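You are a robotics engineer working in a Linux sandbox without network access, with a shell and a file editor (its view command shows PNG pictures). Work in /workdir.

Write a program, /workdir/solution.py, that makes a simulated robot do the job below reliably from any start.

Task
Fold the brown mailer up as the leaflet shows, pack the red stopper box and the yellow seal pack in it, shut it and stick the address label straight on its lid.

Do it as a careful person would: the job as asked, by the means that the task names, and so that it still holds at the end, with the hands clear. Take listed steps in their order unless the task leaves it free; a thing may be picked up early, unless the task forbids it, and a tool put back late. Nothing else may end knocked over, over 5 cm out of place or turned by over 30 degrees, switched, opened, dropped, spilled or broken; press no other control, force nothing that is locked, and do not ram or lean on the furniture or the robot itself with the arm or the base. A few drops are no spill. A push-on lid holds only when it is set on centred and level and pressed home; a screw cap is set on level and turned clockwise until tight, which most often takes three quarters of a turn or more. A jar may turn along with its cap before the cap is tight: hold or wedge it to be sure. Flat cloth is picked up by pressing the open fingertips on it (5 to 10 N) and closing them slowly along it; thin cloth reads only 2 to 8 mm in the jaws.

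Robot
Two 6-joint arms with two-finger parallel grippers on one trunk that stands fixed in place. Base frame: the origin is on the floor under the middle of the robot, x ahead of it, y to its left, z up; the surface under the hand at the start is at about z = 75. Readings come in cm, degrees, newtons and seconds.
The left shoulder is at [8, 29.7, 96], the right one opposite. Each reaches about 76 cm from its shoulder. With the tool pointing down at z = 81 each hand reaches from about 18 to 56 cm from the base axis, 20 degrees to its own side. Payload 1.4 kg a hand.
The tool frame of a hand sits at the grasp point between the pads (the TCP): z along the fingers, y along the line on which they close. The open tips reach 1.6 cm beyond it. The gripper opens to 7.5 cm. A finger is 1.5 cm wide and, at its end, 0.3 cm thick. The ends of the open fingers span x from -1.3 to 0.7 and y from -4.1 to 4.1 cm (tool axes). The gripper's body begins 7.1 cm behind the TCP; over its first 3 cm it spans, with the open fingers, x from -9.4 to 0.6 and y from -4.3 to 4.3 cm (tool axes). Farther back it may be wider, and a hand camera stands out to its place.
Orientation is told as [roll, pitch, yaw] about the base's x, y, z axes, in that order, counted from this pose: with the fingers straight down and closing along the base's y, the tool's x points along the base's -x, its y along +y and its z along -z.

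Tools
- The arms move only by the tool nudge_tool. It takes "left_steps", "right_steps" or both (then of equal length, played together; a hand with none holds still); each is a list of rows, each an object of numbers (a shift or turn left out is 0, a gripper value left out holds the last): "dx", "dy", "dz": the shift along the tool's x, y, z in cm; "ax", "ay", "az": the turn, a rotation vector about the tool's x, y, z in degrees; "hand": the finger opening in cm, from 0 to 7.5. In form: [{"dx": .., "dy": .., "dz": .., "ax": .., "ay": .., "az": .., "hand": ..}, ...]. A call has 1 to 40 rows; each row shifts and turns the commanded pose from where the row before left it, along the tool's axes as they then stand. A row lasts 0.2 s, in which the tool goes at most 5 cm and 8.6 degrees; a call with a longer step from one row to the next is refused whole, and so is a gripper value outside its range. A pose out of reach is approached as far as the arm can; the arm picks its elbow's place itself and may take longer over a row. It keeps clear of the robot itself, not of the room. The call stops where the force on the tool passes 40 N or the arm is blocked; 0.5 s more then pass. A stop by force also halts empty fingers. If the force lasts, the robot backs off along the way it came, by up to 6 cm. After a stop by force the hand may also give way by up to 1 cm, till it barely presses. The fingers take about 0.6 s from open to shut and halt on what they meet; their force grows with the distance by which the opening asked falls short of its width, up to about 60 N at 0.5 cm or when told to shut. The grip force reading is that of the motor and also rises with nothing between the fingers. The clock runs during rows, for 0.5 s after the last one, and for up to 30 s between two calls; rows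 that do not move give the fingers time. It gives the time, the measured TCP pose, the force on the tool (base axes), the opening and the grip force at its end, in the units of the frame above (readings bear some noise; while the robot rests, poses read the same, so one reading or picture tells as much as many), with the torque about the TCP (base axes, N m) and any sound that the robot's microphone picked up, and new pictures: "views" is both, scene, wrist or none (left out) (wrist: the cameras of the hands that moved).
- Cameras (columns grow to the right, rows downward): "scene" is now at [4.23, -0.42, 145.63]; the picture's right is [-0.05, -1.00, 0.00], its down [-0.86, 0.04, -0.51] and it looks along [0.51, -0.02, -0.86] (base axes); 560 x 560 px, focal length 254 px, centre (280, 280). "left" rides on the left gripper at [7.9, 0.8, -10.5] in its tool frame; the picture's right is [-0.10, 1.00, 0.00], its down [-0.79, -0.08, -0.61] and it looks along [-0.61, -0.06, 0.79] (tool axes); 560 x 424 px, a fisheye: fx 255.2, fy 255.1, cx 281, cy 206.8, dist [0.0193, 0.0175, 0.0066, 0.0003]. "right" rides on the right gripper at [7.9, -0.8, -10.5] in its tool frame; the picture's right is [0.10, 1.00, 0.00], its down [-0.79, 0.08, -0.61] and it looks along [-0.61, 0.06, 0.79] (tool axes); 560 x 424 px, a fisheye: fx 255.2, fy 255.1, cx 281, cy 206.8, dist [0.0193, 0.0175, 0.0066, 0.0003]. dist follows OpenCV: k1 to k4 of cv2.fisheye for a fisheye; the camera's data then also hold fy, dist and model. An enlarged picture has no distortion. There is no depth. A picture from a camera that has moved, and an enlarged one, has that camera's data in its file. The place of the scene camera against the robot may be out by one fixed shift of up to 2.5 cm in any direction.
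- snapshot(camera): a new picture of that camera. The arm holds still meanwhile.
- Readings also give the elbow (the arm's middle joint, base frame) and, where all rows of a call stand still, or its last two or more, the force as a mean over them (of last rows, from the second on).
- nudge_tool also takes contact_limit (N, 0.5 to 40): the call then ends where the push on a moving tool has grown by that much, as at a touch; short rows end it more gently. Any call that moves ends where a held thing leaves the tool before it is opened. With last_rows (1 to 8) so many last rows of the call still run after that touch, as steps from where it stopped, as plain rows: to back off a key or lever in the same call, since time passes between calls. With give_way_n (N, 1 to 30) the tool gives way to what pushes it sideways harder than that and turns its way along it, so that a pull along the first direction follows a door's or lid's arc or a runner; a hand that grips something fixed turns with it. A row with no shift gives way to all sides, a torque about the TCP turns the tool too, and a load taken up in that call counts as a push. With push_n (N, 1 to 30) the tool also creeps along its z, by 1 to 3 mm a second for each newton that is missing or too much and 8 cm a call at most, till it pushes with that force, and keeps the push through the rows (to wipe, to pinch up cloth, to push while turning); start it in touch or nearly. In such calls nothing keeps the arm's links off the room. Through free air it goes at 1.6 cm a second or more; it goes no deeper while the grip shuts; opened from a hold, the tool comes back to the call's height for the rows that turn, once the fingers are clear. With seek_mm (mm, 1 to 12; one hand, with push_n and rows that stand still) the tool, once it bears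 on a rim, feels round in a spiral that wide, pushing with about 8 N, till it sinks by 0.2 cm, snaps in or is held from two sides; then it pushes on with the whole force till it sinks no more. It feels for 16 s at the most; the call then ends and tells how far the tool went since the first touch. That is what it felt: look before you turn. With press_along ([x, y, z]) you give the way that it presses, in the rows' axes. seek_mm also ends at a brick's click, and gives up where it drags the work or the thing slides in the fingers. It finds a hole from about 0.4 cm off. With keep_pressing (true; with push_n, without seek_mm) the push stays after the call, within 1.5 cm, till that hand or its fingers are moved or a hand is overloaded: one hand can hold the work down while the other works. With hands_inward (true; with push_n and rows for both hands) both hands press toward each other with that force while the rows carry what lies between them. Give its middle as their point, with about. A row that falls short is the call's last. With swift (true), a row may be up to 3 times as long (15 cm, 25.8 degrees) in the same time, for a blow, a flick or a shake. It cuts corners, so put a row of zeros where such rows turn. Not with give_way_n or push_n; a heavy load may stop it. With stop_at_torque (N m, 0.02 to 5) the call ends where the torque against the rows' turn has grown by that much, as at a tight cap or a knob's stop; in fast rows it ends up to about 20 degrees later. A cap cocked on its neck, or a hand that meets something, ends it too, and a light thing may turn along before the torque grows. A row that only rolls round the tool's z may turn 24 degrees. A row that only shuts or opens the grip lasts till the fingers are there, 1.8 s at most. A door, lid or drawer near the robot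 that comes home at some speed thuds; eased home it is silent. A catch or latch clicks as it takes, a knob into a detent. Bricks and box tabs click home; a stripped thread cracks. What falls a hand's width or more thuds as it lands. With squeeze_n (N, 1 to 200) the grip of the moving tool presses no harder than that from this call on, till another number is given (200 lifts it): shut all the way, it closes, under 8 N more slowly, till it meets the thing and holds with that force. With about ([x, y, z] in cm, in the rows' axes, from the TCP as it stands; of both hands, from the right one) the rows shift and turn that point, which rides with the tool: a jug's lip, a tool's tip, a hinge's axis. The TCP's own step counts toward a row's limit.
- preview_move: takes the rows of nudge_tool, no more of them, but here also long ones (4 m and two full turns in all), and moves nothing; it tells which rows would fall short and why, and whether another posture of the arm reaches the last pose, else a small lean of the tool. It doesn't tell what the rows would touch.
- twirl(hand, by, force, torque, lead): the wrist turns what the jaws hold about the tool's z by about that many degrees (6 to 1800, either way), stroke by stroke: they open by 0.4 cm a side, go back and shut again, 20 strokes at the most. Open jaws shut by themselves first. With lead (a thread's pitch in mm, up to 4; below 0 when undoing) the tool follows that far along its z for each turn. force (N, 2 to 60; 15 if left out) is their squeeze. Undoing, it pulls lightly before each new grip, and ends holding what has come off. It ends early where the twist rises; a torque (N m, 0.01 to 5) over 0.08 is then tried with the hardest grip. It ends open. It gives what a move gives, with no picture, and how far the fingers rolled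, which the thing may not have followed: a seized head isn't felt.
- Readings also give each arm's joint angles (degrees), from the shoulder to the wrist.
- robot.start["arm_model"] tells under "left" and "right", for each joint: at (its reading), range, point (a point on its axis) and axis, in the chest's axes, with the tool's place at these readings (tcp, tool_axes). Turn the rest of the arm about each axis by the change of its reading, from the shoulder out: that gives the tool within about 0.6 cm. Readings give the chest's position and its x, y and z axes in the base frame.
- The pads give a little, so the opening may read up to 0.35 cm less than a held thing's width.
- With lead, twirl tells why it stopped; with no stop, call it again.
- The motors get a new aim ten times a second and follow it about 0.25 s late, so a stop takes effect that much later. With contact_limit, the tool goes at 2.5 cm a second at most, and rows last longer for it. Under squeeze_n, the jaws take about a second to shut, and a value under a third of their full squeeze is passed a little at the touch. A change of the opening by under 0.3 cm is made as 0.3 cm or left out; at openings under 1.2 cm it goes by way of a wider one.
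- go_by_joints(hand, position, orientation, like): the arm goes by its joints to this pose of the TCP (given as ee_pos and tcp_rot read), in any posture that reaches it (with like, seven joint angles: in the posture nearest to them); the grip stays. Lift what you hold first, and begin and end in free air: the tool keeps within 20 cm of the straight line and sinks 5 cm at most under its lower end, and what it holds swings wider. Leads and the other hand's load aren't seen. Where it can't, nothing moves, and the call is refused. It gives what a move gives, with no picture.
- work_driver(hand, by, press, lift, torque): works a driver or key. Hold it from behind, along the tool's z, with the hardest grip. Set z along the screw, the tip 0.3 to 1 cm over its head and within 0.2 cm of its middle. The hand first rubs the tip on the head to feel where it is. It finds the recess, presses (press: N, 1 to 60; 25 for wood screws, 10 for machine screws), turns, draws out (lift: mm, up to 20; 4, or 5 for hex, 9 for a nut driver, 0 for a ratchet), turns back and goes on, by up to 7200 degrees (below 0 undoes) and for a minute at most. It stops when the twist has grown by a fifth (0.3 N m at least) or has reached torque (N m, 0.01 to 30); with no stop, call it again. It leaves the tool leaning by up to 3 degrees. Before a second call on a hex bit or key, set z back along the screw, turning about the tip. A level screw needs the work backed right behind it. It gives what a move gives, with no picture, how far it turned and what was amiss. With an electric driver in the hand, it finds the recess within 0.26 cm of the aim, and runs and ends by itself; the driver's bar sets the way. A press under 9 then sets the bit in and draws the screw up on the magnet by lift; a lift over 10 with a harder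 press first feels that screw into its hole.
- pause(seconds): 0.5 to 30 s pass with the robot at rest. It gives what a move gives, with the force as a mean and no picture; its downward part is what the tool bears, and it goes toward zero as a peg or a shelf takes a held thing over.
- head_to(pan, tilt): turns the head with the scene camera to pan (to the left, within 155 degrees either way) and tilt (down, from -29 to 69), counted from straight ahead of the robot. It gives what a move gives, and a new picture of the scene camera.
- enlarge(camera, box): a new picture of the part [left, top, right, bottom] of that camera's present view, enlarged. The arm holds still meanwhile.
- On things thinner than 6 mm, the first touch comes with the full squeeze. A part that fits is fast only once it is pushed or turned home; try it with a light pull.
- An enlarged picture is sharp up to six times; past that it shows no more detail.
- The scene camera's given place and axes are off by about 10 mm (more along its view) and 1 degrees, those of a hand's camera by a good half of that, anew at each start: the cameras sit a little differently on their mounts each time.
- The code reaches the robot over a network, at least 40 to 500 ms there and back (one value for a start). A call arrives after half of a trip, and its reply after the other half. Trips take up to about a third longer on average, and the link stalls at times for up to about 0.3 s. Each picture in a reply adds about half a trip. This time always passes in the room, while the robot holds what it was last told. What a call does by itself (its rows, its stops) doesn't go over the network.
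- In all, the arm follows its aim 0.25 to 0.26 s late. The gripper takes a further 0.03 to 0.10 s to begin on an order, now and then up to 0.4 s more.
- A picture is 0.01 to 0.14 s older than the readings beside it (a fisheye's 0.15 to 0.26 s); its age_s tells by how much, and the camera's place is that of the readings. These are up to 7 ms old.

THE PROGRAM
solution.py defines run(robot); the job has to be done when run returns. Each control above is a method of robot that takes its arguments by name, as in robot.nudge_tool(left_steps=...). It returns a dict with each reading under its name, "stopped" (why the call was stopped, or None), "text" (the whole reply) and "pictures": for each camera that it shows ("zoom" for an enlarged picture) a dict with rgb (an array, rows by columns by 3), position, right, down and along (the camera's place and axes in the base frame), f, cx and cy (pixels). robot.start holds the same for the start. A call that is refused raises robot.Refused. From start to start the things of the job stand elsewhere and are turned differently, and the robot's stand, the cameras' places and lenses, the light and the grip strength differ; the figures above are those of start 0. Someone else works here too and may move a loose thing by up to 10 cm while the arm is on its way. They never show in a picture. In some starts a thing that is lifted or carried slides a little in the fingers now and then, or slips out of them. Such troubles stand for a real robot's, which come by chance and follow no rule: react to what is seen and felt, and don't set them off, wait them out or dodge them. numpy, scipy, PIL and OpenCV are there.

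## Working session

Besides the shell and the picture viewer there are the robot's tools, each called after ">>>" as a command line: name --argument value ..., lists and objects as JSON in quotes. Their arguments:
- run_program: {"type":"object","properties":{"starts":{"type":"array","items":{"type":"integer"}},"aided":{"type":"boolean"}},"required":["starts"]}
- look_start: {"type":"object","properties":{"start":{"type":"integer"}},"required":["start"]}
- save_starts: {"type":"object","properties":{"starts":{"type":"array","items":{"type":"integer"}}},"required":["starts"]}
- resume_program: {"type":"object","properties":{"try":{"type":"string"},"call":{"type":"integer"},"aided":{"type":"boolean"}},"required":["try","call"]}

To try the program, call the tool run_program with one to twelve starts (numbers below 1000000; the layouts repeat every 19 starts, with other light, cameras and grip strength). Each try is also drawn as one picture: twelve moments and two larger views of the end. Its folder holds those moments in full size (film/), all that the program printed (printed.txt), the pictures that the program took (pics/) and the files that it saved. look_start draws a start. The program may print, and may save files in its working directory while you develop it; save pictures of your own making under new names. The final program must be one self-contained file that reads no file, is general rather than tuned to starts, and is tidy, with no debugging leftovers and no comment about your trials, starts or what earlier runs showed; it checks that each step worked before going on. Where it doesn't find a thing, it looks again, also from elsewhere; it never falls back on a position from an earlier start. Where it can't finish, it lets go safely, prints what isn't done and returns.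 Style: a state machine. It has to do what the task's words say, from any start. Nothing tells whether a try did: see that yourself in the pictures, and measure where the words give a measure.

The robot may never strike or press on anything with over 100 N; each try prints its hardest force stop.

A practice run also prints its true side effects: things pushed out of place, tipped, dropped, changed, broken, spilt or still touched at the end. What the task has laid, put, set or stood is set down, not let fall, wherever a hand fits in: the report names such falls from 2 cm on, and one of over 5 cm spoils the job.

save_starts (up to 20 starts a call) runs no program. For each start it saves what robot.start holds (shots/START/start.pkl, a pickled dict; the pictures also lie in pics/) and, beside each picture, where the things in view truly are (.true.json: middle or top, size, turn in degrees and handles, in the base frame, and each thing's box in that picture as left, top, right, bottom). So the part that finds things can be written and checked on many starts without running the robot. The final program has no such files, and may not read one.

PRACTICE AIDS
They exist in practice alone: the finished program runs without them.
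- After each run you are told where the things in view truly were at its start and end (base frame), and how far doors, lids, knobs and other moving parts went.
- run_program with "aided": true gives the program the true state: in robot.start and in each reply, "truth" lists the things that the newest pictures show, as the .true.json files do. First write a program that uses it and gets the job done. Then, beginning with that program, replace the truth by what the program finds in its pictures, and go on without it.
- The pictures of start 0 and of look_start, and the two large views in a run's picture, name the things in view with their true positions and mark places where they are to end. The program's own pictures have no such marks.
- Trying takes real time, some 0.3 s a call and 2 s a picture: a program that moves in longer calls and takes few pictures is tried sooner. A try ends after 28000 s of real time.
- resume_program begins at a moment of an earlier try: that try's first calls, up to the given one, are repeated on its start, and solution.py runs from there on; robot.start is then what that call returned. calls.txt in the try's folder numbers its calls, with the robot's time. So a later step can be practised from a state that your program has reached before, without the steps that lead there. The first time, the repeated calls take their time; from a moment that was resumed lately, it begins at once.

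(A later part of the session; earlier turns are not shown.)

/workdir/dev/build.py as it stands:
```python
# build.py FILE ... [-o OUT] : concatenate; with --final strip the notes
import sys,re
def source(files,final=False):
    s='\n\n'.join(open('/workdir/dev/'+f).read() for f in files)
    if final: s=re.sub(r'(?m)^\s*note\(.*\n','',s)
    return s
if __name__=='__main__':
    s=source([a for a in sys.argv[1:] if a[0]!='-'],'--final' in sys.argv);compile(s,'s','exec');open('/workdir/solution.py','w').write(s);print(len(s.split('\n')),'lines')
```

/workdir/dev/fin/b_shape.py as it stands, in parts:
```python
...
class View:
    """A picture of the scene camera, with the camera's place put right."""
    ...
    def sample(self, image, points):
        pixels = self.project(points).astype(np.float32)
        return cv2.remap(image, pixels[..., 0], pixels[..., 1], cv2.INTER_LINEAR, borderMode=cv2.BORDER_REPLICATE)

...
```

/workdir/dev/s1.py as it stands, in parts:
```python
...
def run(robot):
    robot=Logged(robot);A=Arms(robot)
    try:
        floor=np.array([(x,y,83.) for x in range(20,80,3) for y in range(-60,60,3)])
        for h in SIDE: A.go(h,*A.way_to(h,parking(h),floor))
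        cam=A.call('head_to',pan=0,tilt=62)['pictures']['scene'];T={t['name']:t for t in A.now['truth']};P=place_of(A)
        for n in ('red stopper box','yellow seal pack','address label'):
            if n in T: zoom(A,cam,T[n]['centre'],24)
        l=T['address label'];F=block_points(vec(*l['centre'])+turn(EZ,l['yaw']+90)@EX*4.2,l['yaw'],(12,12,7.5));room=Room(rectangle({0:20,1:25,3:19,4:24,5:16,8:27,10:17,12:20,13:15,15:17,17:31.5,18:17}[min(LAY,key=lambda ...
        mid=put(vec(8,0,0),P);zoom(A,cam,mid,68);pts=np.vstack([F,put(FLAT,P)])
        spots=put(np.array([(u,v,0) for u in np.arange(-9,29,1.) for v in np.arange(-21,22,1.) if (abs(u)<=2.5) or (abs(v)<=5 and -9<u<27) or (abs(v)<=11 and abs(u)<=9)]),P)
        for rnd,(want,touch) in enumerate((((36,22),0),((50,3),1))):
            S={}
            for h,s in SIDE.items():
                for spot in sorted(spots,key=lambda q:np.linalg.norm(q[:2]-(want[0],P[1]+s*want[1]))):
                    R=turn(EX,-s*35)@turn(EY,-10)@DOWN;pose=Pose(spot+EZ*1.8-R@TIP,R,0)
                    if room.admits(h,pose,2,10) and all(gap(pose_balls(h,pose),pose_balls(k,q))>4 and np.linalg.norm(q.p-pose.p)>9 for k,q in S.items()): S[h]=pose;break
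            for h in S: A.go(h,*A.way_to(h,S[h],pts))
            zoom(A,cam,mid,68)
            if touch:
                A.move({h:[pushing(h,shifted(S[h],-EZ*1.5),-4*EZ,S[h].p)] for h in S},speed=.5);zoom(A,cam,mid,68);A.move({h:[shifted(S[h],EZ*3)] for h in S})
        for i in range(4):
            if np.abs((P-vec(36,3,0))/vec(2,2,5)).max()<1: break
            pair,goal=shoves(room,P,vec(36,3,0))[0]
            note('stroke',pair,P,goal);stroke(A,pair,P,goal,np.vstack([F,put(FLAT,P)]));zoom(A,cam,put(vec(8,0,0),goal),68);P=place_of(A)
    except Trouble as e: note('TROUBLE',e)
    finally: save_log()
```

```bash
cd /workdir/dev; cat exp0.py; echo ------; cat sim.py
```

```text
import pickle,time
class Rig:
    def __init__(s,robot):
        s.skip=0;s.angles={};s.fixed=[];s.robot=robot;s.now=robot.start;s.log=[]
        s.cmd={h:s.pose(h) for h in SIDE}
    def pose(s,h): return np.array(s.now[h+'_ee_pos']),from_rpy(s.now[h+'_tcp_rot'])
    def call(s,name,**k):
        t=time.time()
        r=getattr(s.robot,name)(**k);s.now={**{a:b for a,b in s.now.items() if a.startswith(('left_','right_'))},**r}
        s.log.append((name,k,s.now,dict(s.cmd)))
        for a,b in r.items():
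            if any(w in (a+str(b)[:80]).lower() for w in ('click','sound','heard','thud')) and a not in ('text','truth','pictures'): s.note('   !!',len(s.log)+s.skip,a,b);s.heard=b
        return s.now
    def note(s,*a): print(*a,file=open('log.txt','a'))
    def save(s): pickle.dump(s.log,open('log.pkl','wb'))
    def move(s,goals,speed=3.0,spin=7.0,**opt):
        # goals: hand -> list of (p,R,opening)
        m=max(len(g) for g in goals.values());rows={h:[] for h in goals};idx=[]
        for k in range(m):
            n=1
            for h,g in goals.items():
                if k<len(g):
                    p,R=s.cmd[h];n=max(n,np.linalg.norm(g[k][0]-p)/speed,np.linalg.norm(rotvec(R.T@g[k][1]))/spin)
            n=int(np.ceil(n));idx+=[k]*n
            for h,g in goals.items():
                p,R=s.cmd[h];p1,R1,o=g[k] if k<len(g) else (p,R,None)
                rv=rotvec(R.T@R1)/n
                for i in range(n):
                    d=R.T@(p1-p)/n
                    row=dict(zip(('dx','dy','dz','ax','ay','az'),map(float,np.r_[d,rv])))
                    if o is not None: row['hand']=float(o)
                    rows[h].append(row);R=R@from_rotvec(rv)
                s.cmd[h]=(np.array(p1,float),R1)
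        N=len(next(iter(rows.values())))
        for i in range(0,N,40):
            r=s.call('nudge_tool',**{h+'_steps':v[i:i+40] for h,v in rows.items()},**opt)
            short=[v for k,v in r.items() if 'out of reach' in k]
            if r['stopped'] or short:
                s.note('   !! STOPPED',len(s.log)+s.skip,str(r['stopped'])[:70],str(short)[:200])
                for h in goals: s.cmd[h]=s.pose(h)
                if 'left the tool' in str(r['stopped']):
                    k=idx[i+int(r['stopped'].split()[3].strip(':'))-1];return s.move({h:g[k:] or g[-1:] for h,g in goals.items()},speed,spin,**opt)
                s.stops=getattr(s,'stops',0)+1
                if s.stops>3: raise SystemExit
                break
        for h in goals:
            p,R=s.pose(h)
            s.note(len(s.log)+s.skip,h,'t',r['time'],'at',np.round(p,2),'err',np.round(p-s.cmd[h][0],2),np.round(rotvec(R@s.cmd[h][1].T),1),'F',r[h+'_ft_force'],'o',r[h+'_opening'],'room',round(joints_for(h,p,R)[1]))
        return r
    def zoom(s,p,size,cam='scene'):
        c=s.scene;d=np.array(p)-c['position']
        u=c['cx']+c['f']*(d@c['right'])/(d@c['along']);v=c['cy']+c['f']*(d@c['down'])/(d@c['along'])
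        k=size/2*c['f']/(d@c['along'])
        return s.call('enlarge',camera='scene',box=[int(u-k),int(v-k),int(u-k)+int(2*k),int(v-k)+int(2*k)])
    def head(s,pan,tilt): s.scene=s.call('head_to',pan=pan,tilt=tilt)['pictures']['scene']
    def jpath(s,h,p,R,o=None,start=None):
        p0,R0=start or s.cmd[h]
        q0,_=joints_for(h,p0,R0);q1,room=joints_for(h,p,R)
        if room<1: s.note('NOT REACHABLE',h,p,np.round(q1))
        k=OTHER[h];P=placements(*s.box,s.angles);pts=[FILLED[n]@R_.T+t for n,(R_,t) in P.items()]+s.fixed
        O=Obstacles(h,np.vstack(pts),arm_balls(k,joints_for(k,*s.pose(k))[0],s.now[k+'_opening']))
        t=time.time();route,bad=O.route(q0,q1,s.now[h+'_opening'] if o is None else o);W=[]
        if bad>0 or len(route)>2: s.note('   route',len(route),round(bad,1),round(time.time()-t,1))
        for q0,q1 in zip(route,route[1:]):
            n=max(1,int(np.abs(q1-q0).max()/5))
            while True:
                out=[chain(h,q0+(q1-q0)*k/n)[2:] for k in range(n+1)]
                if all(np.linalg.norm(a[0]-b[0])<2.9 and np.linalg.norm(rotvec(a[1].T@b[1]))<6.9 for a,b in zip(out,out[1:])): break
                n+=1
            W+=[(a,b,o) for a,b in out[1:]]
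        return W[:-1]+[(np.array(p,float),R,o)]
    def truth(s):
        out=[]
        for t in s.now.get('truth',[]):
            n=t['name'].replace('brown mailer','').strip()
            if n=='address label' and not s.fixed: s.fixed=[block_points(vec(*t['centre'])+turn(EZ,t['yaw']+90)@EX*4.2,t['yaw'],(12,12,7.5))]
            if 'now' in t:
                s.angles[n]=t['now']
                if abs(t['now'])>0.5: out.append('%s %.0f'%(n,t['now']))
            elif n=='': out.append('M %s %s %s'%(t['centre'],t['yaw'],t['tilt']))
        s.note('   T',len(s.log)+s.skip,'; '.join(out))
TIP=vec(0,0,1.6)
def at(tip,R,o=None,off=TIP): return (np.array(tip,float)-R@off,R,o)
def push(h,tip,R,F,o=None,off=TIP):
    p,R=pushing(h,np.array(tip,float)-R@off,R,np.array(F,float),np.array(tip,float));return p,R,o
def frame(g):
    th={t['name'].replace('brown mailer','').strip():t for t in g.now['truth']}
    m=th[''];a=m['yaw']+90
    return vec(*m['centre'][:2],75.0),turn(EZ,a)
def best(h,p,Rs): return max(Rs,key=lambda R:joints_for(h,p-R@TIP,R)[1])
------
"""Own rough replica of robot + blank, same call interface as the real robot."""
import mujoco, numpy as np, cv2
from core import *
from guard import body_room,arm_room
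T=.25
def prism(name,pts,z0=-T/2,z1=T/2):
    v=[(a/100,b/100,z/100) for a,b in pts for z in (z0,z1)]
    return '<mesh name="%s" vertex="%s"/>'%(name,' '.join('%g %g %g'%p for p in v))
def rect(u0,u1,v0,v1): return [(u0,v0),(u1,v0),(u1,v1),(u0,v1)]
def panels():
    P={}  # name: parent, hinge point(u,v), axis, outline, hinge length
    P['front wall']=('',(-6.15,0),(0,1,0),rect(-13.15,-6.3,-9.5,9.5),19)
    P['back wall']=('',(6.15,0),(0,-1,0),rect(6.3,13.23,-9.5,9.5),19)
    P['lid']=('back wall',(13.23,0),(0,-1,0),rect(13.3,25.24,-8.7,8.7),17.4)
    P['tuck flap']=('lid',(25.24,0),(0,-1,0),[(25.3,-8.25),(29.6,-8.25),(31.1,-7.6),(31.8,-6.05),(31.8,6.05),(31.1,7.6),(29.6,8.25),(25.3,8.25)],16.5)
    for h,s in SIDE.items():
        m=lambda L:[(a,s*b) for a,b in L]
        ear=[(6.45,9.55),(6.45,14.75),(6.8,15.1),(11.4,15.1),(12.8,12.65),(13,9.55)]
        P[h+' front ear']=('front wall',(-9,s*9.48),(s,0,0),m([(-a,b) for a,b in ear]),6.5)
        P[h+' back ear']=('back wall',(9,s*9.48),(s,0,0),m(ear),6.5)
        P[h+' outer wall']=('',(0,s*9.83),(s,0,0),m(rect(-6.27,6.27,9.9,16.92)),12.3)
        P[h+' wall top']=(h+' outer wall',(0,s*16.92),(s,0,0),m(rect(-5.85,5.85,17.05,17.47)),11.7)
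        P[h+' inner wall']=(h+' wall top',(0,s*17.6),(s,0,0),m([(-5.85,17.7),(5.85,17.7),(5.55,24.5),(-5.55,24.5)]),11.7)
        P[h+' lid wing']=('lid',(19,s*8.7),(s,0,0),m([(13.5,8.75),(14.1,10.7),(15.3,12.2),(16.9,13.7),(18.6,14.85),(22.4,14.85),(24.55,8.75)]),11)
    return P
P=panels()
def f3(v,k=100): return ' '.join('%g'%(x/k) for x in v)
class Sim:
    class Refused(Exception): pass
    def __init__(s,c=(36,0),yaw=0,mu=.75,mut=.75,kk=.065,back=14,items=(),extra='',seed=0,err=0,hi=172,load=0,muc=.4):
        s.back=back;s.set=np.zeros(len(P));s.snap=.22;rng=np.random.default_rng(seed);A=[];names=[]
        def body(n):
            par,hp,ax,out,L=P[n];pp=P[par][1] if par else (0,0);id=n.replace(' ','_')
            A.append(prism(id,[(a-hp[0],b-hp[1]) for a,b in out]))
            top=100 if 'wall top' in n else 114 if 'inner' in n else hi
            return '<body name="%s" pos="%s"><joint name="%s" axis="%s" stiffness="%g" damping="%g" armature="2e-5" range="-90 %g"/><geom class="card" type="mesh" mesh="%s"/>%s</body>'%(id,f3((hp[0]-pp[0],hp[1]-pp[1],0)),id,f3(ax,1),kk*L,kk*L*.02,top,id,''.join(body(k) for k in P if P[k][0]==n)+('<site name="%stab" pos="%s"/>'%(n.split()[0],f3((0,SIDE[n.split()[0]]*7.05,0)))+''.join('<geom class="card" type="box" pos="%s" size="%s"/>'%(f3((k*3.25,SIDE[n.split()[0]]*6.68,0)),f3((1.15,.5,T/2))) for k in (1,-1)) if 'inner' in n else ''))
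        blank='<body name="blank" pos="%s" euler="0 0 %g"><freejoint/>%s%s</body>'%(f3((c[0],c[1],75.125)),yaw,''.join('<geom class="card" type="box" pos="%s" size="%s"/>'%(f3((u,v,0)),f3((a,b,T/2))) for u,v,a,b in [(0,0,6.15,8.85)]+[(u,k*v,a,b) for k in (1,-1) for u,v,a,b in ((0,9.55,6.15,.2),(0,9.1,1.95,.25),(5.325,9.1,.825,.25),(-5.325,9.1,.825,.25))]),''.join(body(k) for k in P if P[k][0]=='')+''.join('<site name="%sslot" pos="%s"/>'%(h,f3((0,sg*9.15,.04))) for h,sg in SIDE.items()))
        arms='';act='';eq=''.join('<connect site1="%stab" site2="%sslot" active="false" solref=".01 1"/>'%(h,h) for h in SIDE)
        sec=[(1.6,-.5,.5,.15),(1.5,-.68,.6,.26),(-1.2,-3.4,.6,.75),(-5.9,-8.1,.6,2.8),(-7.1,-9.3,.6,2.8)]
        for sg in (1,-1):
            for nm,idx in (('a',(0,1,2)),('b',(2,3,4))):
                v=[(x,sg*y,sec[i][0]) for i in idx for x in sec[i][1:3] for y in ((.04,.04+sec[i][3]) if i==0 else (0,sec[i][3]))]
                A.append('<mesh name="f%s%d" vertex="%s"/>'%(nm,sg+1,' '.join(f3(p) for p in v)))
        for h,sg in SIDE.items():
            steps=((6,30*sg,96),(2,0,0),(0,0,26.4),(-6,0,24.5),(0,0,7.4),(0,0,0));hs=(-sg*EZ,EY,EY,EY,-sg*EX,EY)
            ct='contype="%d" conaffinity="%d"'%((2,5) if sg>0 else (4,3))
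            G=['','<geom type="capsule" fromto="0 0 0.05 0 0 .264" size=".035" %s rgba=".9 .9 .9 1" mass="1"/>'%ct,'<geom type="capsule" fromto="-.06 0 0.02 -.06 0 .245" size=".033" %s rgba=".9 .9 .9 1" mass="1"/>'%ct,'<geom type="capsule" fromto="0 0 0 0 0 .074" size=".038" %s rgba=".3 .3 .3 1" mass=".4"/>'%ct,'','']
            x=''
            for i in range(6):
                x+='<body name="%s%d" pos="%s" gravcomp="1"><inertial pos="0 0 %g" mass="%g" diaginertia=".002 .002 .002"/><joint name="%s%d" axis="%s" armature="%g" damping="%g" frictionloss="%g"/>%s'%(h,i,f3(steps[i]),(0,.13,.12,.04,0,0)[i],(.3,1.2,1,.4,.3,.1)[i],h,i,f3(hs[i],1),.03 if i<3 else .003,6 if i<3 else .7,.45 if i<3 else .06,G[i])
                act+='<position joint="%s%d" kp="%g"/>'%(h,i,STIFFNESS[i])
            R=axes(-sg*EY,EX)@from_rotvec(rng.normal(0,1,3)*2*err);q=Rotation.from_matrix(R).as_quat(scalar_first=True)
            col='rgba="%s 1"'%('.35 .35 .55' if sg>0 else '.35 .5 .35')
            x+='<body name="%s" pos="%s" quat="%s" gravcomp="1">'%(h,f3(vec(4.4,-16.63*sg,0)+rng.normal(0,1,3)*.15*err),f3(q,1))
            x+='<geom name="%s body" type="box" pos="%s" size="%s" mass=".3" %s %s/>'%(h,f3((-4.4,0,-8.4)),f3((5,4.3,1.3)),ct,col)
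            x+='<geom name="%s motor" type="capsule" fromto="%s %s" size=".03" mass=".3" %s %s/>'%(h,f3((-4.4,0,-11)),f3((-4.4,0,-17)),ct,col)
            x+='<geom name="%s stalk" type="capsule" fromto="%s %s" size=".007" mass=".01" %s %s/>'%(h,f3((0,0,-11)),f3((8.5,.8*sg,-11.5)),ct,col)
            x+='<geom name="%s cam" type="box" pos="%s" euler="0 -37 0" size="%s" mass=".03" %s %s/>'%(h,f3((8.7,.8*sg,-11.5)),f3((1.8,1.8,1.5)),ct,col)
            for k in (1,-1):
                x+='<body gravcomp="1"><joint name="%sf%d" type="slide" axis="0 %d 0" range="0 .0375" damping="300" armature="1"/>'%(h,k+1,k)+''.join('<geom name="%s finger%s%d" type="mesh" mesh="f%s%d" mass=".03" friction="%g .01 .0001" condim="4" priority="1" %s %s/>'%(h,n,k+1,n,k+1,mu,ct,col) for n in 'ab')+'</body>'
            arms+=x+'</body>'*7
            act+='<position joint="%sf2" kp="48000" forcerange="-120 120"/>'%h
            eq+='<joint joint1="%sf0" joint2="%sf2" solref=".004 1"/>'%(h,h)
        xml='''<mujoco><option timestep="0.001" cone="elliptic" impratio="40" integrator="implicitfast"/><default><geom solref=".004 1" solimp=".98 .995 .001" friction="%g"/><default class="card"><geom density="%g" rgba=".8 .6 .35 1"/></default></default><asset>%s</asset><worldbody><geom name="table" type="plane" pos="0 0 .75" size="1 1 .1" priority="1" friction="%g" rgba=".6 .6 .62 1"/>%s%s%s</worldbody><equality>%s</equality><actuator>%s</actuator></mujoco>'''%(muc,160,''.join(A),mut,blank,arms,extra,eq,act)
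        s.m=m=mujoco.MjModel.from_xml_string(xml);s.d=d=mujoco.MjData(m)
        m.body_mass[m.body('blank').id]+=load
        s.adr=np.array([m.joint(n.replace(' ','_')).qposadr[0] for n in P])
        s.jid=np.array([m.joint(n.replace(' ','_')).id for n in P]);s.k0=m.jnt_stiffness[s.jid].copy()
        s.j={h:np.array([m.joint('%s%d'%(h,i)).qposadr[0] for i in range(6)]) for h in SIDE}
        s.a={'left':0,'right':7};s.cmd={};s.open={};s.frames=[];s.film=0;s.touch={};s.view=dict(az=200,el=35,size=50)
        for h,sg in SIDE.items(): s.put(h,vec(28,25*sg,97),DOWN,7.5)
        s.start=s.reply()
    def put(s,h,p,R,o):
        q=np.radians(joints_for(h,p,R)[0]);d=s.d;d.qpos[s.j[h]]=q;d.ctrl[s.a[h]:s.a[h]+7]=np.r_[q,o/200]
        for k in (0,2): d.qpos[s.m.joint('%sf%d'%(h,k)).qposadr[0]]=o/200
        s.cmd[h]=(p,R);s.open[h]=o;mujoco.mj_forward(s.m,d)
    def fold(s,**k):
        for n,a in k.items():
            for i,name in enumerate(P):
                if name.endswith(n.replace('_',' ')): s.d.qpos[s.adr[i]]=np.radians(a[0] if type(a)==tuple else a);r=a[1] if type(a)==tuple else a;s.m.qpos_spring[s.adr[i]]=np.radians(r);s.set[i]=np.radians(r/.58+14)
        mujoco.mj_forward(s.m,s.d);s.start=s.reply()
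    def run(s,t,to=None):
        m,d=s.m,s.d;n=max(1,int(round(t/.02)));c0=d.ctrl.copy();y=np.radians(s.back)
        for i in range(n):
            if to is not None:
                d.ctrl[:]=c0+(to-c0)*(i+1)/n
            for _ in range(4):
                mujoco.mj_step(m,d,5)
                q=d.qpos[s.adr];r0=m.qpos_spring[s.adr];s.set=np.maximum(s.set,q);sb=y+.42*np.maximum(0,s.set-y)
                m.qpos_spring[s.adr]=np.clip(r0,q-sb,q+sb);m.jnt_stiffness[s.jid]=s.k0*y/sb
            for k,(h,sg) in enumerate(SIDE.items()):
                if not d.eq_active[k] and np.linalg.norm(d.site(h+'tab').xpos-d.site(h+'slot').xpos)<s.snap/100: d.eq_active[k]=1;s.touch['CLICK',h]=1
            if i%5==0:
                f=np.zeros(6)
                for k in range(d.ncon):
                    c=d.contact[k];a,b=[m.geom(g).name or m.body(m.geom_bodyid[g]).name for g in c.geom]
                    if any(m.geom_contype[g]>1 for g in c.geom):
                        mujoco.mj_contactForce(m,d,k,f);key=tuple(sorted(x[:-1] if 'finger' in x else x for x in (a,b)));s.touch[key]=max(s.touch.get(key,0),f[0])
    def reply(s):
        d=s.d;r={'time':round(d.time,1),'stopped':None,'text':'','pictures':{}}
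        for h in SIDE:
            q=np.degrees(d.qpos[s.j[h]]);pts,dirs,p,R=chain(h,q)
            J=np.c_[np.cross(dirs,(p-pts)/100),dirs];w=np.linalg.lstsq(J,STIFFNESS*(np.radians(q)-d.ctrl[s.a[h]:s.a[h]+6]),rcond=None)[0]
            r.update({h+'_ee_pos':list(np.round(p,2)),h+'_tcp_rot':list(to_rpy(R)),h+'_ft_force':np.round(w[:3],1).tolist(),h+'_moment':np.round(w[3:],2).tolist(),h+'_opening':round(200*d.joint(h+'f2').qpos[0],2),h+'_grasp_force':0})
        b=d.body('blank');R=b.xmat.reshape(3,3)
        r['truth']=[dict(name='brown mailer',centre=np.round(b.xpos*100,1).tolist(),yaw=round(np.degrees(np.arctan2(R[1,0],R[0,0]))-90),tilt=round(np.degrees(np.arccos(min(1,R[2,2])))))]+[dict(name='brown mailer '+n,now=np.degrees(d.qpos[a])) for n,a in zip(P,s.adr)]
        return r
    def nudge_tool(s,left_steps=None,right_steps=None,squeeze_n=None,**k):
        rows={h:r for h,r in (('left',left_steps),('right',right_steps)) if r};short={}
        if squeeze_n:
            for h in rows: s.m.actuator_forcerange[s.a[h]+6]=np.array([-2,2])*min(60,squeeze_n)
        for i in range(len(next(iter(rows.values())))):
            to=s.d.ctrl.copy();t=.2
            for h,rr in rows.items():
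                w=rr[i];p,R=s.cmd[h];dp=vec(*[w.get(k,0) for k in ('dx','dy','dz')]);dr=vec(*[w.get(k,0) for k in ('ax','ay','az')])
                if np.linalg.norm(dp)>5 or np.linalg.norm(dr)>8.6: raise s.Refused('long row')
                p=p+R@dp;R=R@from_rotvec(dr);q,room=joints_for(h,p,R)
                if room<-2: short[h+' hand out of reach']=(np.round(p,1).tolist(),np.round(q).tolist());continue
                s.cmd[h]=(p,R);to[s.a[h]:s.a[h]+6]=np.radians(q)
                if 'hand' in w:
                    o=w['hand']
                    if o!=s.open[h] and not dp.any() and not dr.any(): t=.8
                    s.open[h]=o;s.d.ctrl[s.a[h]+6]=to[s.a[h]+6]=o/200 if o>0 else -.002
            if i%2==0 or i==len(rr)-1:
                for h in rows:
                    d,k=body_room(h,*s.cmd[h])
                    if d<0: key=('!GUARD '+h,'-'.join(k));s.touch[key]=max(s.touch.get(key,0),-d*10+.3)
                d,k=arm_room(s.cmd['left'],s.cmd['right'],s.open['left'],s.open['right'])
                if d<2: key=('!ARMS','-'.join(k));s.touch[key]=max(s.touch.get(key,0),(2-d)*10+.3)
            s.run(t,to)
            if s.film and i%s.film==0: s.shot()
            if short: break
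        s.run(.5);r=s.reply();r.update(short);return r
    def pause(s,seconds): s.run(seconds);return s.reply()
    def head_to(s,**k):
        r=s.reply();r['pictures']['scene']=dict(position=vec(4,0,146),right=-EY,down=vec(-.86,0,-.51),along=vec(.51,0,-.86),f=250,cx=280,cy=280);return r
    def enlarge(s,**k): s.shot();return s.reply()
    def draw(s,az=200,el=35,size=50,at=None,n=330):
        m,d=s.m,s.d;c=(d.body('blank').xpos*100+EZ*6) if at is None else np.array(at,float)
        a,e=np.radians([az,el]);w=-vec(np.cos(a)*np.cos(e),np.sin(a)*np.cos(e),np.sin(e));r=unit(np.cross(w,EZ));dn=np.cross(w,r)
        D=150;g=(np.arange(n)/n-.5)*size/D;V=w+g[None,:,None]*r+g[:,None,None]*dn;V=V.reshape(-1,3);V/=np.linalg.norm(V,axis=1)[:,None]
        gid=np.zeros(n*n,np.int32);dist=np.zeros(n*n);N=np.zeros(n*n*3)
        mujoco.mj_multiRay(m,d,(c-w*D)/100,V.ravel(),None,1,-1,gid,dist,N,n*n,10)
        sh=.55+.45*np.abs(N.reshape(-1,3)@unit(vec(-.3,.45,.85)));im=(m.geom_rgba[gid,:3]*sh[:,None]*255).reshape(n,n,3);G=gid.reshape(n,n)
        im[(G!=np.roll(G,1,0))|(G!=np.roll(G,1,1))]*=.55
        return np.ascontiguousarray(im.astype(np.uint8))
    def shot(s,label='',**k):
        im=s.draw(**{**s.view,**k});cv2.putText(im,'%.1f %s'%(s.d.time,label),(3,12),0,.42,(255,255,0));s.frames.append(im)
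    def sheet(s,cols=4,sl=slice(None),out='/tmp/a.png'):
        F=s.frames[sl];F=F+[np.zeros_like(F[0])]*(-len(F)%cols)
        cv2.imwrite(out,np.vstack([np.hstack(F[i:i+cols]) for i in range(0,len(F),cols)])[:,:,::-1])
    def state(s):
        import copy
        return dict(qpos=s.d.qpos.copy(),ctrl=s.d.ctrl.copy(),eq=s.d.eq_active.copy(),spring=s.m.qpos_spring.copy(),set=s.set.copy(),cmd=dict(s.cmd),open=dict(s.open),fr=s.m.actuator_forcerange.copy(),t=s.d.time)
    def restore(s,a):
        s.d.qpos[:]=a['qpos'];s.d.qvel[:]=0;s.d.ctrl[:]=a['ctrl'];s.d.eq_active[:]=a['eq'];s.m.qpos_spring[:]=a['spring'];s.set=a['set'].copy();s.cmd=dict(a['cmd']);s.open=dict(a['open']);s.m.actuator_forcerange[:]=a['fr'];s.d.time=a['t']
        mujoco.mj_forward(s.m,s.d);s.start=s.reply()
    def touched(s):
        t=', '.join('%s|%s %.0f'%(a,b,f) for (a,b),f in s.touch.items() if f>.2);s.touch={};return t
```

```bash
cd /workdir/runs; ls; cd 033*; ls . pics; cat log.txt | cut -c1-170 | head -70
```

```text
002_start16
003_start16
004_start16
005_start16
006_start16
008_start16
008_start35
008_start54
008_start73
009_start16
009_start35
009_start54
010_start16
010_start35
011_start16
011_start35
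013_start14
013_start33
013_start52
015_start28
015_start47
015_start66
015_start9
016_start28
016_start9
017_start9
018_start28
018_start47
018_start9
019_start28
019_start9
020_start28
020_start9
021_start104
021_start28
021_start47
021_start66
021_start85
021_start9
022_start9
023_start28
024_start28
024_start47
024_start9
025_start28
026_start28
027_start28
027_start47
027_start9
028_start28
028_start47
028_start66
028_start9
029_start28
030_start28
031_start28
032_start190
032_start191
032_start193
032_start194
032_start195
032_start198
032_start200
032_start202
032_start203
032_start205
032_start207
032_start208
033_start202
.:
calls.txt
film
film.png
log.pkl
log.txt
pics
printed.txt
solution.py

pics:
000_left.json
000_left.png
000_right.json
000_right.png
000_scene.json
000_scene.png
003_scene.json
003_scene.png
004_zoom.json
004_zoom.png
005_zoom.json
005_zoom.png
006_zoom.json
006_zoom.png
007_zoom.json
007_zoom.png
011_zoom.json
011_zoom.png
015_zoom.json
015_zoom.png
018_zoom.json
018_zoom.png
029_zoom.json
029_zoom.png
040_zoom.json
040_zoom.png
049_zoom.json
049_zoom.png
058_zoom.json
058_zoom.png
1    . l t1 tip [22.0,40.2,98.4] F [1.6,0.5,1.2] o 0.00
2    . r t4 tip [22.1,-40.2,98.3] F [0.8,-0.4,1.8] o 0.00
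4   T M [43.9,-4.7,75.1] 231.0 0; red st [39.8,24.2,76.4] 167.0 0; yellow [62.0,17.2,75.9] -81.0 0; addres [50.8,-35.2,82.5] 9.0 0; label  [54.8,-34.5,78.7] -81.0 0
8    . l t11 tip [41.3,9.3,77.0] F [0.9,-0.4,1.7] o 0.00
9    . r t14 tip [34.0,-25.1,76.9] F [0.1,-0.9,0.0] o 0.00
10 route left 4 0
11    . l t18 tip [49.9,-1.8,77.0] F [-1.0,-0.3,0.6] o 0.00
11 route right 4 0
12    . r t21 tip [49.2,-9.2,77.0] F [-2.5,-0.6,0.8] o 0.00
14    . l t24 tip [49.8,-1.6,75.8] F [-0.4,0.9,6.0] o 0.00
14    . r t24 tip [48.8,-9.6,75.1] F [-0.4,-0.8,4.4] o 0.00
16    . l t26 tip [49.8,-1.7,79.4] F [-0.3,0.0,-2.1] o 0.00
16    . r t26 tip [49.3,-9.3,79.4] F [3.4,-0.3,0.2] o 0.00
16 stroke (('wing', -1), ('wing', 1)) [43.9,-4.7,-129.0] [43.5,7.0,-122.1]
16 route left 4 0
17    . l t35 tip [24.5,-7.9,80.1] F [-1.1,4.1,-0.5] o 0.00
18    . r t37 tip [45.8,-24.3,79.8] F [-2.4,-0.5,0.4] o 0.00
19    . l t38 tip [24.6,-8.1,76.6] F [-1.1,1.3,1.0] o 0.00
19    . r t38 tip [46.1,-24.1,76.6] F [0.5,-0.4,1.2] o 0.00
20    . l t42 tip [25.6,-8.2,75.3] F [-5.3,7.9,6.3] o 0.00
20    . r t42 tip [45.2,-23.3,75.0] F [2.3,-4.0,6.7] o 0.00
20 engaged [-1.2,0.6,0.3] [0.7,-1.0,0.0]
21    . l t46 tip [27.5,-1.0,75.2] F [2.2,-5.6,6.5] o 0.00
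21    . r t46 tip [46.8,-10.7,75.1] F [-2.7,-4.8,6.0] o 0.00
21 arrived [0.5,-1.8,0.2] [0.6,-0.3,0.1]
22    . l t49 tip [25.4,1.2,81.8] F [-1.2,1.7,-1.4] o 0.00
22    . r t49 tip [47.1,-11.7,81.4] F [-0.4,-0.4,-0.7] o 0.00
23   T M [43.6,7.0,75.2] 240.0 0; red st [40.7,26.8,76.4] 161.0 0; yellow [62.1,17.5,75.9] -81.0 0
23 stroke (('front', 1), ('wing', -1)) [43.6,7.0,-120.0] [36.0,3.0,0.0]
23 route left 4 0
24    . l t55 tip [63.4,5.6,80.7] F [-3.5,1.2,-0.1] o 0.00
25    . r t57 tip [25.1,1.7,79.8] F [1.2,2.8,-0.1] o 0.00
26    . l t58 tip [63.5,5.5,77.1] F [-0.5,-0.5,0.5] o 0.00
26    . r t58 tip [25.1,1.7,76.5] F [-1.1,-0.6,0.1] o 0.00
27    . l t63 tip [62.2,5.1,76.1] F [8.1,-1.3,4.0] o 0.00
27    . r t63 tip [26.7,1.5,75.4] F [-3.0,2.1,6.2] o 0.00
27 engaged [1.2,0.2,0.7] [-0.7,0.4,0.4]
28    . l t72 tip [37.7,19.9,75.1] F [5.9,2.4,4.8] o 0.00
28    . r t72 tip [42.4,-12.2,75.4] F [-8.2,-4.4,9.6] o 0.00
29    . l t73 tip [34.0,18.9,74.9] F [5.6,5.7,3.9] o 0.00
29    . r t73 tip [42.7,-12.0,75.5] F [-6.9,-6.9,13.0] o 0.00
29 arrived [4.4,0.6,-0.1] [-7.6,-4.1,0.6]
30    . l t76 tip [28.6,19.7,81.7] F [-0.7,0.2,-0.8] o 0.00
30    . r t76 tip [50.6,-9.5,81.4] F [0.5,0.4,-0.5] o 0.00
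31   T M [35.6,2.7,75.2] -15.0 0; red st [33.3,30.0,76.4] 143.0 0; yellow [59.1,28.1,75.9] -102.0 0
31 stroke (('back', 1), ('front', -1)) [35.6,2.7,-15.0] [36.0,3.0,0.0]
32    . l t79 tip [49.2,17.0,80.2] F [-7.2,2.9,0.0] o 0.00
33    . r t82 tip [23.3,-11.4,79.9] F [2.1,0.7,0.0] o 0.00
34    . l t83 tip [49.2,16.9,76.6] F [-0.9,0.6,0.4] o 0.00
34    . r t83 tip [23.2,-11.3,76.4] F [1.2,0.0,1.2] o 0.00
35    . l t86 tip [48.0,15.7,75.0] F [6.9,1.9,6.5] o 0.00
35    . r t86 tip [23.6,-11.0,75.6] F [-6.6,-4.5,8.5] o 0.00
35 engaged [1.2,-0.1,0.0] [-1.7,-0.8,0.7]
36    . l t88 tip [45.9,17.1,75.1] F [7.6,-2.4,4.6] o 0.00
36    . r t88 tip [27.5,-11.8,75.5] F [-6.0,-0.1,8.3] o 0.00
36 arrived [2.5,-1.3,0.0] [-2.1,0.5,0.5]
37    . l t91 tip [44.3,19.4,81.6] F [-3.6,0.3,0.3] o 0.00
37    . r t91 tip [28.3,-13.3,81.7] F [-0.1,0.5,-0.4] o 0.00
38   T M [35.4,3.2,75.2] -9.0 0; red st [31.3,31.2,76.4] 133.0 0; Rwall  1
38 stroke (('back', 1), ('front', -1)) [35.4,3.2,-9.0] [36.0,3.0,0.0]
39    . l t92 tip [47.3,18.6,80.1] F [-4.2,0.7,-0.5] o 0.00
40    . r t94 tip [24.7,-12.2,80.1] F [-0.1,-0.5,0.3] o 0.00
41    . l t95 tip [47.4,18.5,76.6] F [2.7,-0.6,0.5] o 0.00
41    . r t95 tip [24.6,-12.1,76.4] F [0.1,0.8,1.2] o 0.00
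42    . l t98 tip [46.5,17.5,75.0] F [3.3,3.5,5.8] o 0.00
42    . r t98 tip [24.8,-11.7,75.6] F [-4.4,-4.5,8.2] o 0.00
42 engaged [1.2,0.1,-0.1] [-1.8,-1.0,0.7]
43    . l t100 tip [45.6,17.8,75.0] F [4.5,-0.3,5.0] o 0.00
43    . r t100 tip [27.7,-12.1,75.2] F [-6.1,0.0,6.8] o 0.00
43 arrived [2.1,-0.6,-0.0] [-1.8,0.1,0.2]
```

```bash
cd /workdir/dev; cat > /tmp/v1.py <<'E'
import pickle,glob,cv2,numpy as np
L=pickle.load(open(glob.glob('/workdir/runs/033*/log.pkl')[0],'rb'))
I=[]
for i,(n,k,r) in enumerate(L):
    for c,p in r.get('pictures',{}).items():
        print(i+1,n,c,p['rgb'].shape,round(p['f']),k if n!='nudge_tool' else '');I.append(p['rgb'])
I=[cv2.resize(i,(420,420),interpolation=cv2.INTER_AREA) for i in I[:9]]
cv2.imwrite('/tmp/a.png',np.vstack([np.hstack(I[i:i+3]) for i in range(0,9,3)])[...,::-1])
E
python /tmp/v1.py
```

```text
3 head_to scene (560, 560, 3) 234 {'pan': 0, 'tilt': 62}
4 enlarge zoom (560, 560, 3) 1819 {'camera': 'scene', 'box': [171, 244, 243, 316]}
5 enlarge zoom (560, 560, 3) 2078 {'camera': 'scene', 'box': [203, 197, 266, 260]}
6 enlarge zoom (560, 560, 3) 1819 {'camera': 'scene', 'box': [350, 206, 422, 278]}
7 enlarge zoom (560, 560, 3) 648 {'camera': 'scene', 'box': [211, 183, 413, 385]}
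10 enlarge zoom (560, 560, 3) 648 {'camera': 'scene', 'box': [211, 183, 413, 385]}
13 enlarge zoom (560, 560, 3) 648 {'camera': 'scene', 'box': [211, 183, 413, 385]}
15 enlarge zoom (560, 560, 3) 648 {'camera': 'scene', 'box': [211, 183, 413, 385]}
23 enlarge zoom (560, 560, 3) 648 {'camera': 'scene', 'box': [178, 183, 380, 385]}
31 enlarge zoom (560, 560, 3) 668 {'camera': 'scene', 'box': [173, 173, 369, 369]}
38 enlarge zoom (560, 560, 3) 668 {'camera': 'scene', 'box': [173, 173, 369, 369]}
45 enlarge zoom (560, 560, 3) 668 {'camera': 'scene', 'box': [173, 173, 369, 369]}
```

View /tmp/a.png

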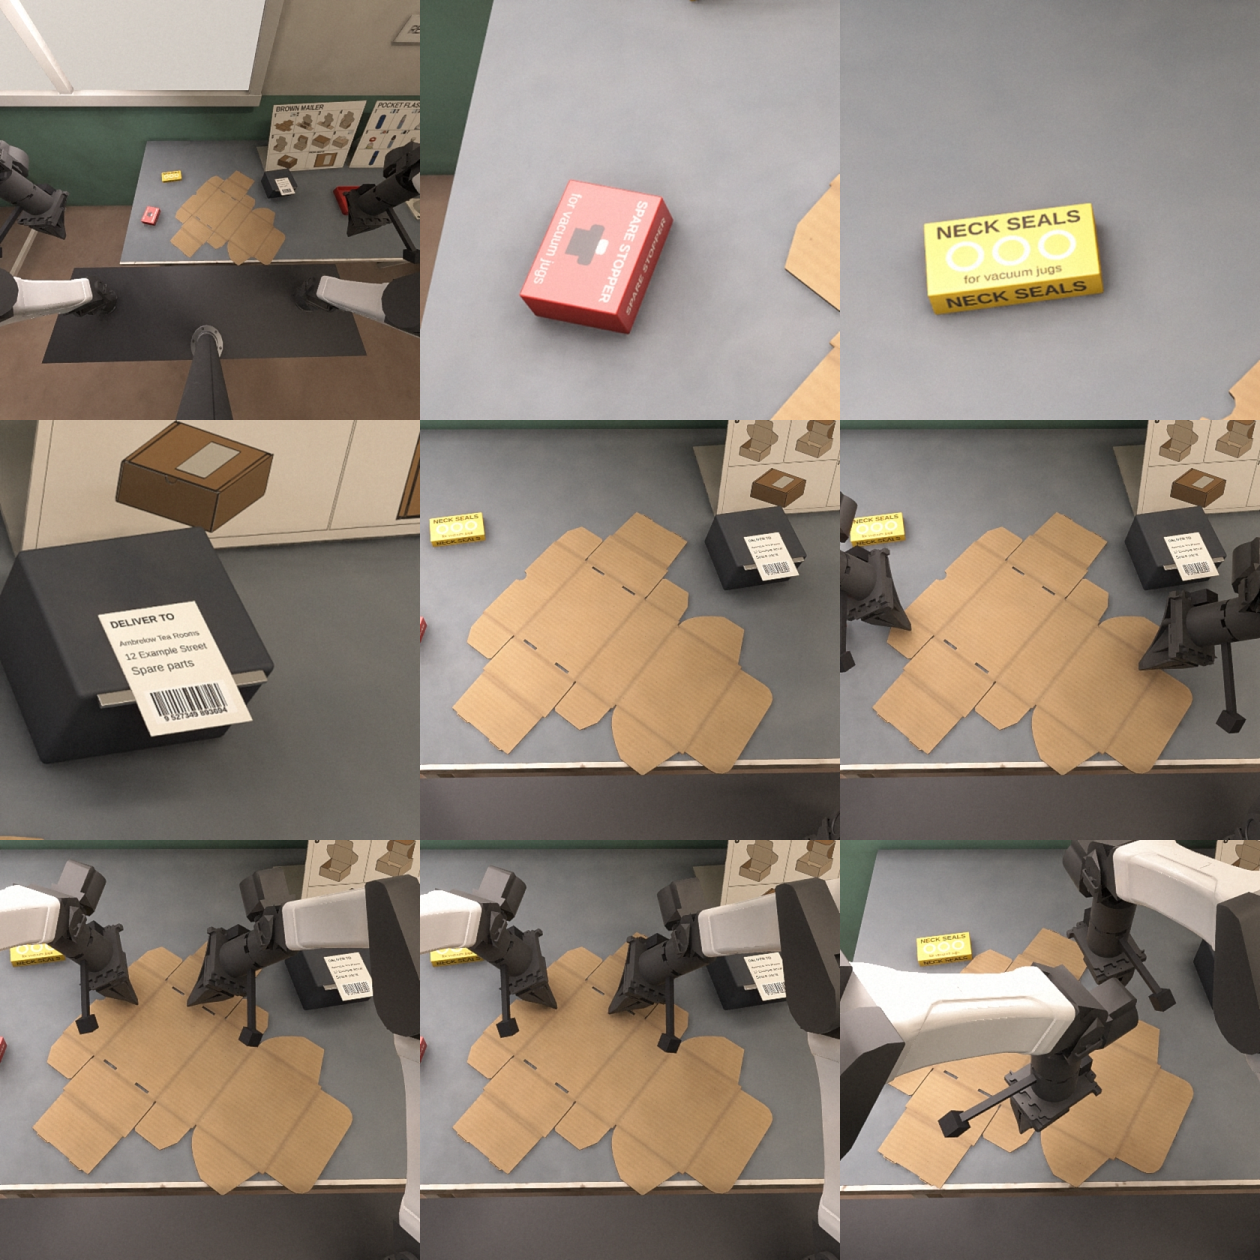

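```bash
cd /workdir/dev; cat > wd.py <<'E'
# wide pictures of run 032/033 with truth
import pickle,glob
from build import source
exec(source(['fin/a_core.py','fin/b_shape.py']))
NOFIX=(np.eye(3),np.zeros(3))
def wides():
    out=[]
    for d in sorted(glob.glob('/workdir/runs/032*')):
        L=pickle.load(open(d+'/log.pkl','rb'));r=[r for n,k,r in L if n=='head_to'][0]
        out.append((int(d.split('start')[1])%19,r['pictures']['scene'],{t['name']:t for t in r['truth']},r))
    return out
def sheet(I,cols,size=None,out='/tmp/a.png'):
    if size: I=[cv2.resize(i,(size,int(size*i.shape[0]/i.shape[1])),interpolation=cv2.INTER_AREA) for i in I]
    I=list(I);I+=[I[0]*0]*(-len(I)%cols)
    cv2.imwrite(out,np.vstack([np.hstack(I[i:i+cols]) for i in range(0,len(I),cols)])[...,::-1])
E
cat > /tmp/v2.py <<'E'
exec(open('wd.py').read())
I=[]
for k,pic,T,r in wides():
    V=View(pic,NOFIX);X,Y=np.meshgrid(np.arange(100,10,-.33),np.arange(62,-75,-.33),indexing='ij');G=np.stack([X,Y,X*0+75],-1)
    im=V.sample(V.rgb,G);cv2.putText(im,str(k),(3,20),0,.7,(255,255,0),2);I.append(im)
    print(k,[n for n in T if 'mailer' not in n], [ (T[n]['size']) for n in ('red stopper box','yellow seal pack','address label') if n in T])
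sheet(I,3)
E
python /tmp/v2.py
```

```text
Traceback (most recent call last):
  File "/tmp/v2.py", line 1, in <module>
    exec(open('wd.py').read())
    ~~~~^^^^^^^^^^^^^^^^^^^^^^
  File "<string>", line 3, in <module>
ModuleNotFoundError: No module named 'build'
```

View /tmp/a.png

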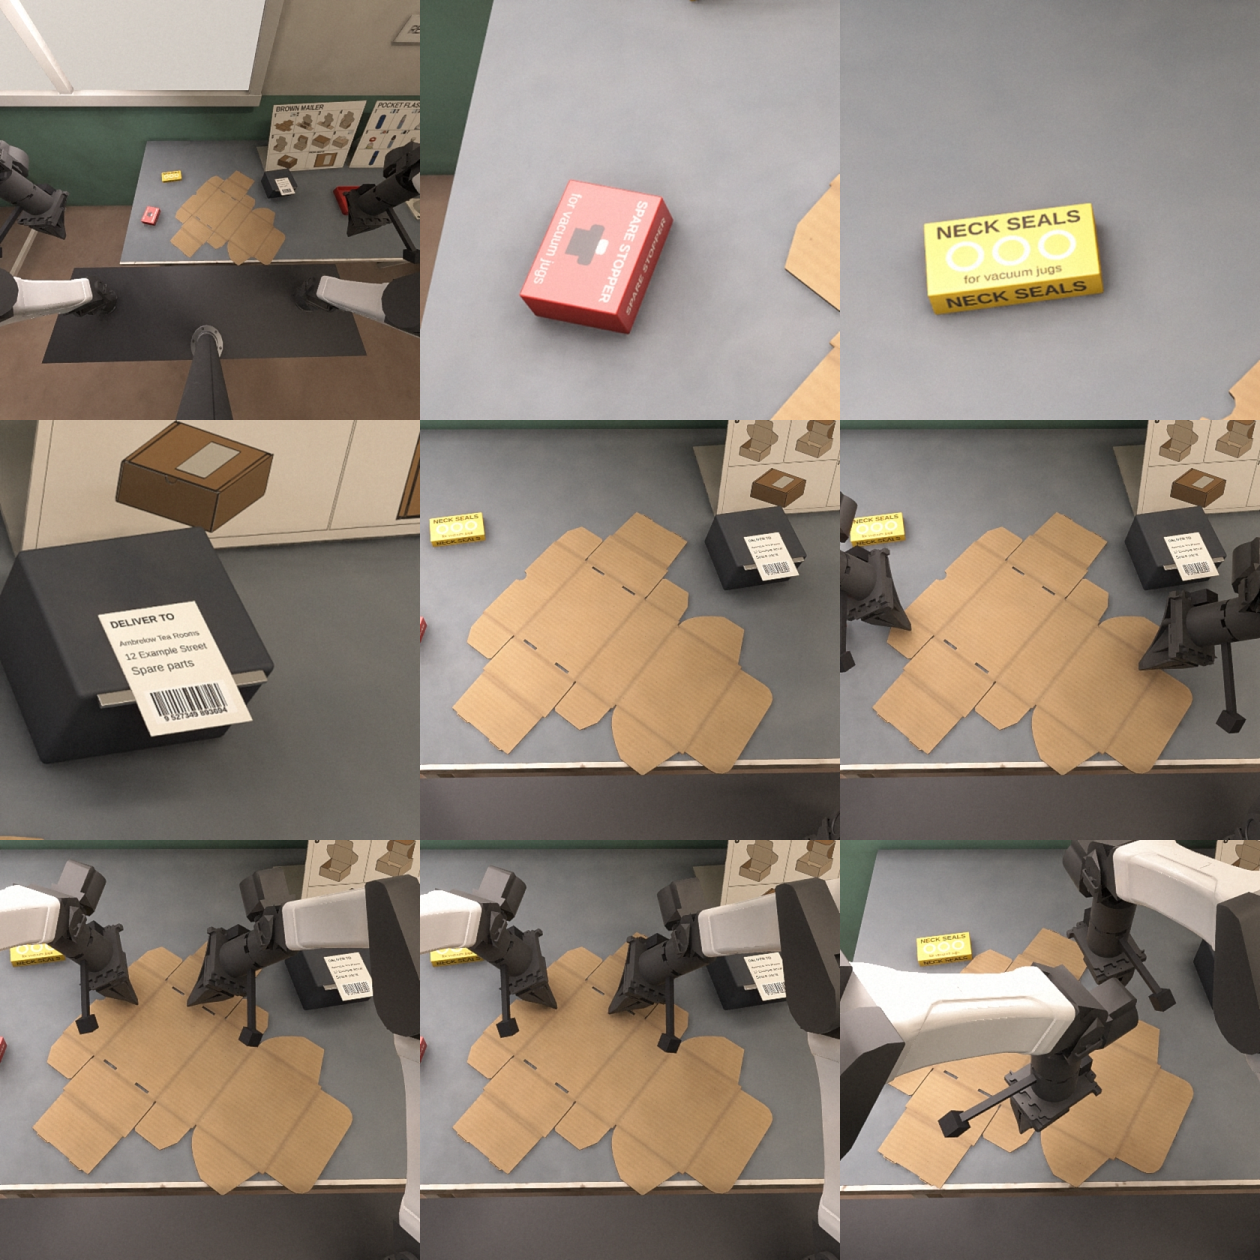

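```bash
cd /workdir/dev; rm -f /tmp/a.png; sed -i 's/^import pickle,glob$/import pickle,glob,sys,time;sys.path.insert(0,"\/workdir\/dev")/' wd.py; python /tmp/v2.py | cut -c1-200
```

```text
0 ['red stopper box', 'yellow seal pack', 'address label', 'label feeder', 'red scrap tray'] [[7.5, 5.6, 2.8], [9.5, 5.2, 1.8], [6.0, 8.5, 0.0]]
1 ['red stopper box', 'yellow seal pack', 'address label', 'red scrap tray'] [[7.5, 5.6, 2.8], [9.5, 5.2, 1.8], [6.0, 8.5, 0.0]]
3 ['red stopper box', 'yellow seal pack', 'address label', 'red scrap tray', 'label feeder'] [[7.5, 5.6, 2.8], [9.5, 5.2, 1.8], [6.0, 8.5, 0.0]]
4 ['red stopper box', 'yellow seal pack', 'address label', 'red scrap tray'] [[7.5, 5.6, 2.8], [9.5, 5.2, 1.8], [6.0, 8.5, 0.0]]
5 ['red stopper box', 'yellow seal pack', 'address label', 'label feeder', 'red scrap tray'] [[7.5, 5.6, 2.8], [9.5, 5.2, 1.8], [6.0, 8.5, 0.0]]
8 ['red stopper box', 'yellow seal pack', 'address label', 'label feeder', 'red scrap tray'] [[7.5, 5.6, 2.8], [9.5, 5.2, 1.8], [6.0, 8.5, 0.0]]
10 ['red stopper box', 'yellow seal pack', 'address label', 'label feeder'] [[7.5, 5.6, 2.8], [9.5, 5.2, 1.8], [6.0, 8.5, 0.0]]
12 ['red stopper box', 'yellow seal pack', 'address label', 'label feeder'] [[7.5, 5.6, 2.8], [9.5, 5.2, 1.8], [6.0, 8.5, 0.0]]
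13 ['red stopper box', 'yellow seal pack', 'address label', 'red scrap tray'] [[7.5, 5.6, 2.8], [9.5, 5.2, 1.8], [6.0, 8.5, 0.0]]
15 ['red stopper box', 'yellow seal pack', 'address label', 'label feeder', 'red scrap tray'] [[7.5, 5.6, 2.8], [9.5, 5.2, 1.8], [6.0, 8.5, 0.0]]
17 ['red stopper box', 'yellow seal pack', 'address label'] [[7.5, 5.6, 2.8], [9.5, 5.2, 1.8], [6.0, 8.5, 0.0]]
18 ['red stopper box', 'yellow seal pack', 'address label', 'label feeder', 'red scrap tray'] [[7.5, 5.6, 2.8], [9.5, 5.2, 1.8], [6.0, 8.5, 0.0]]
```

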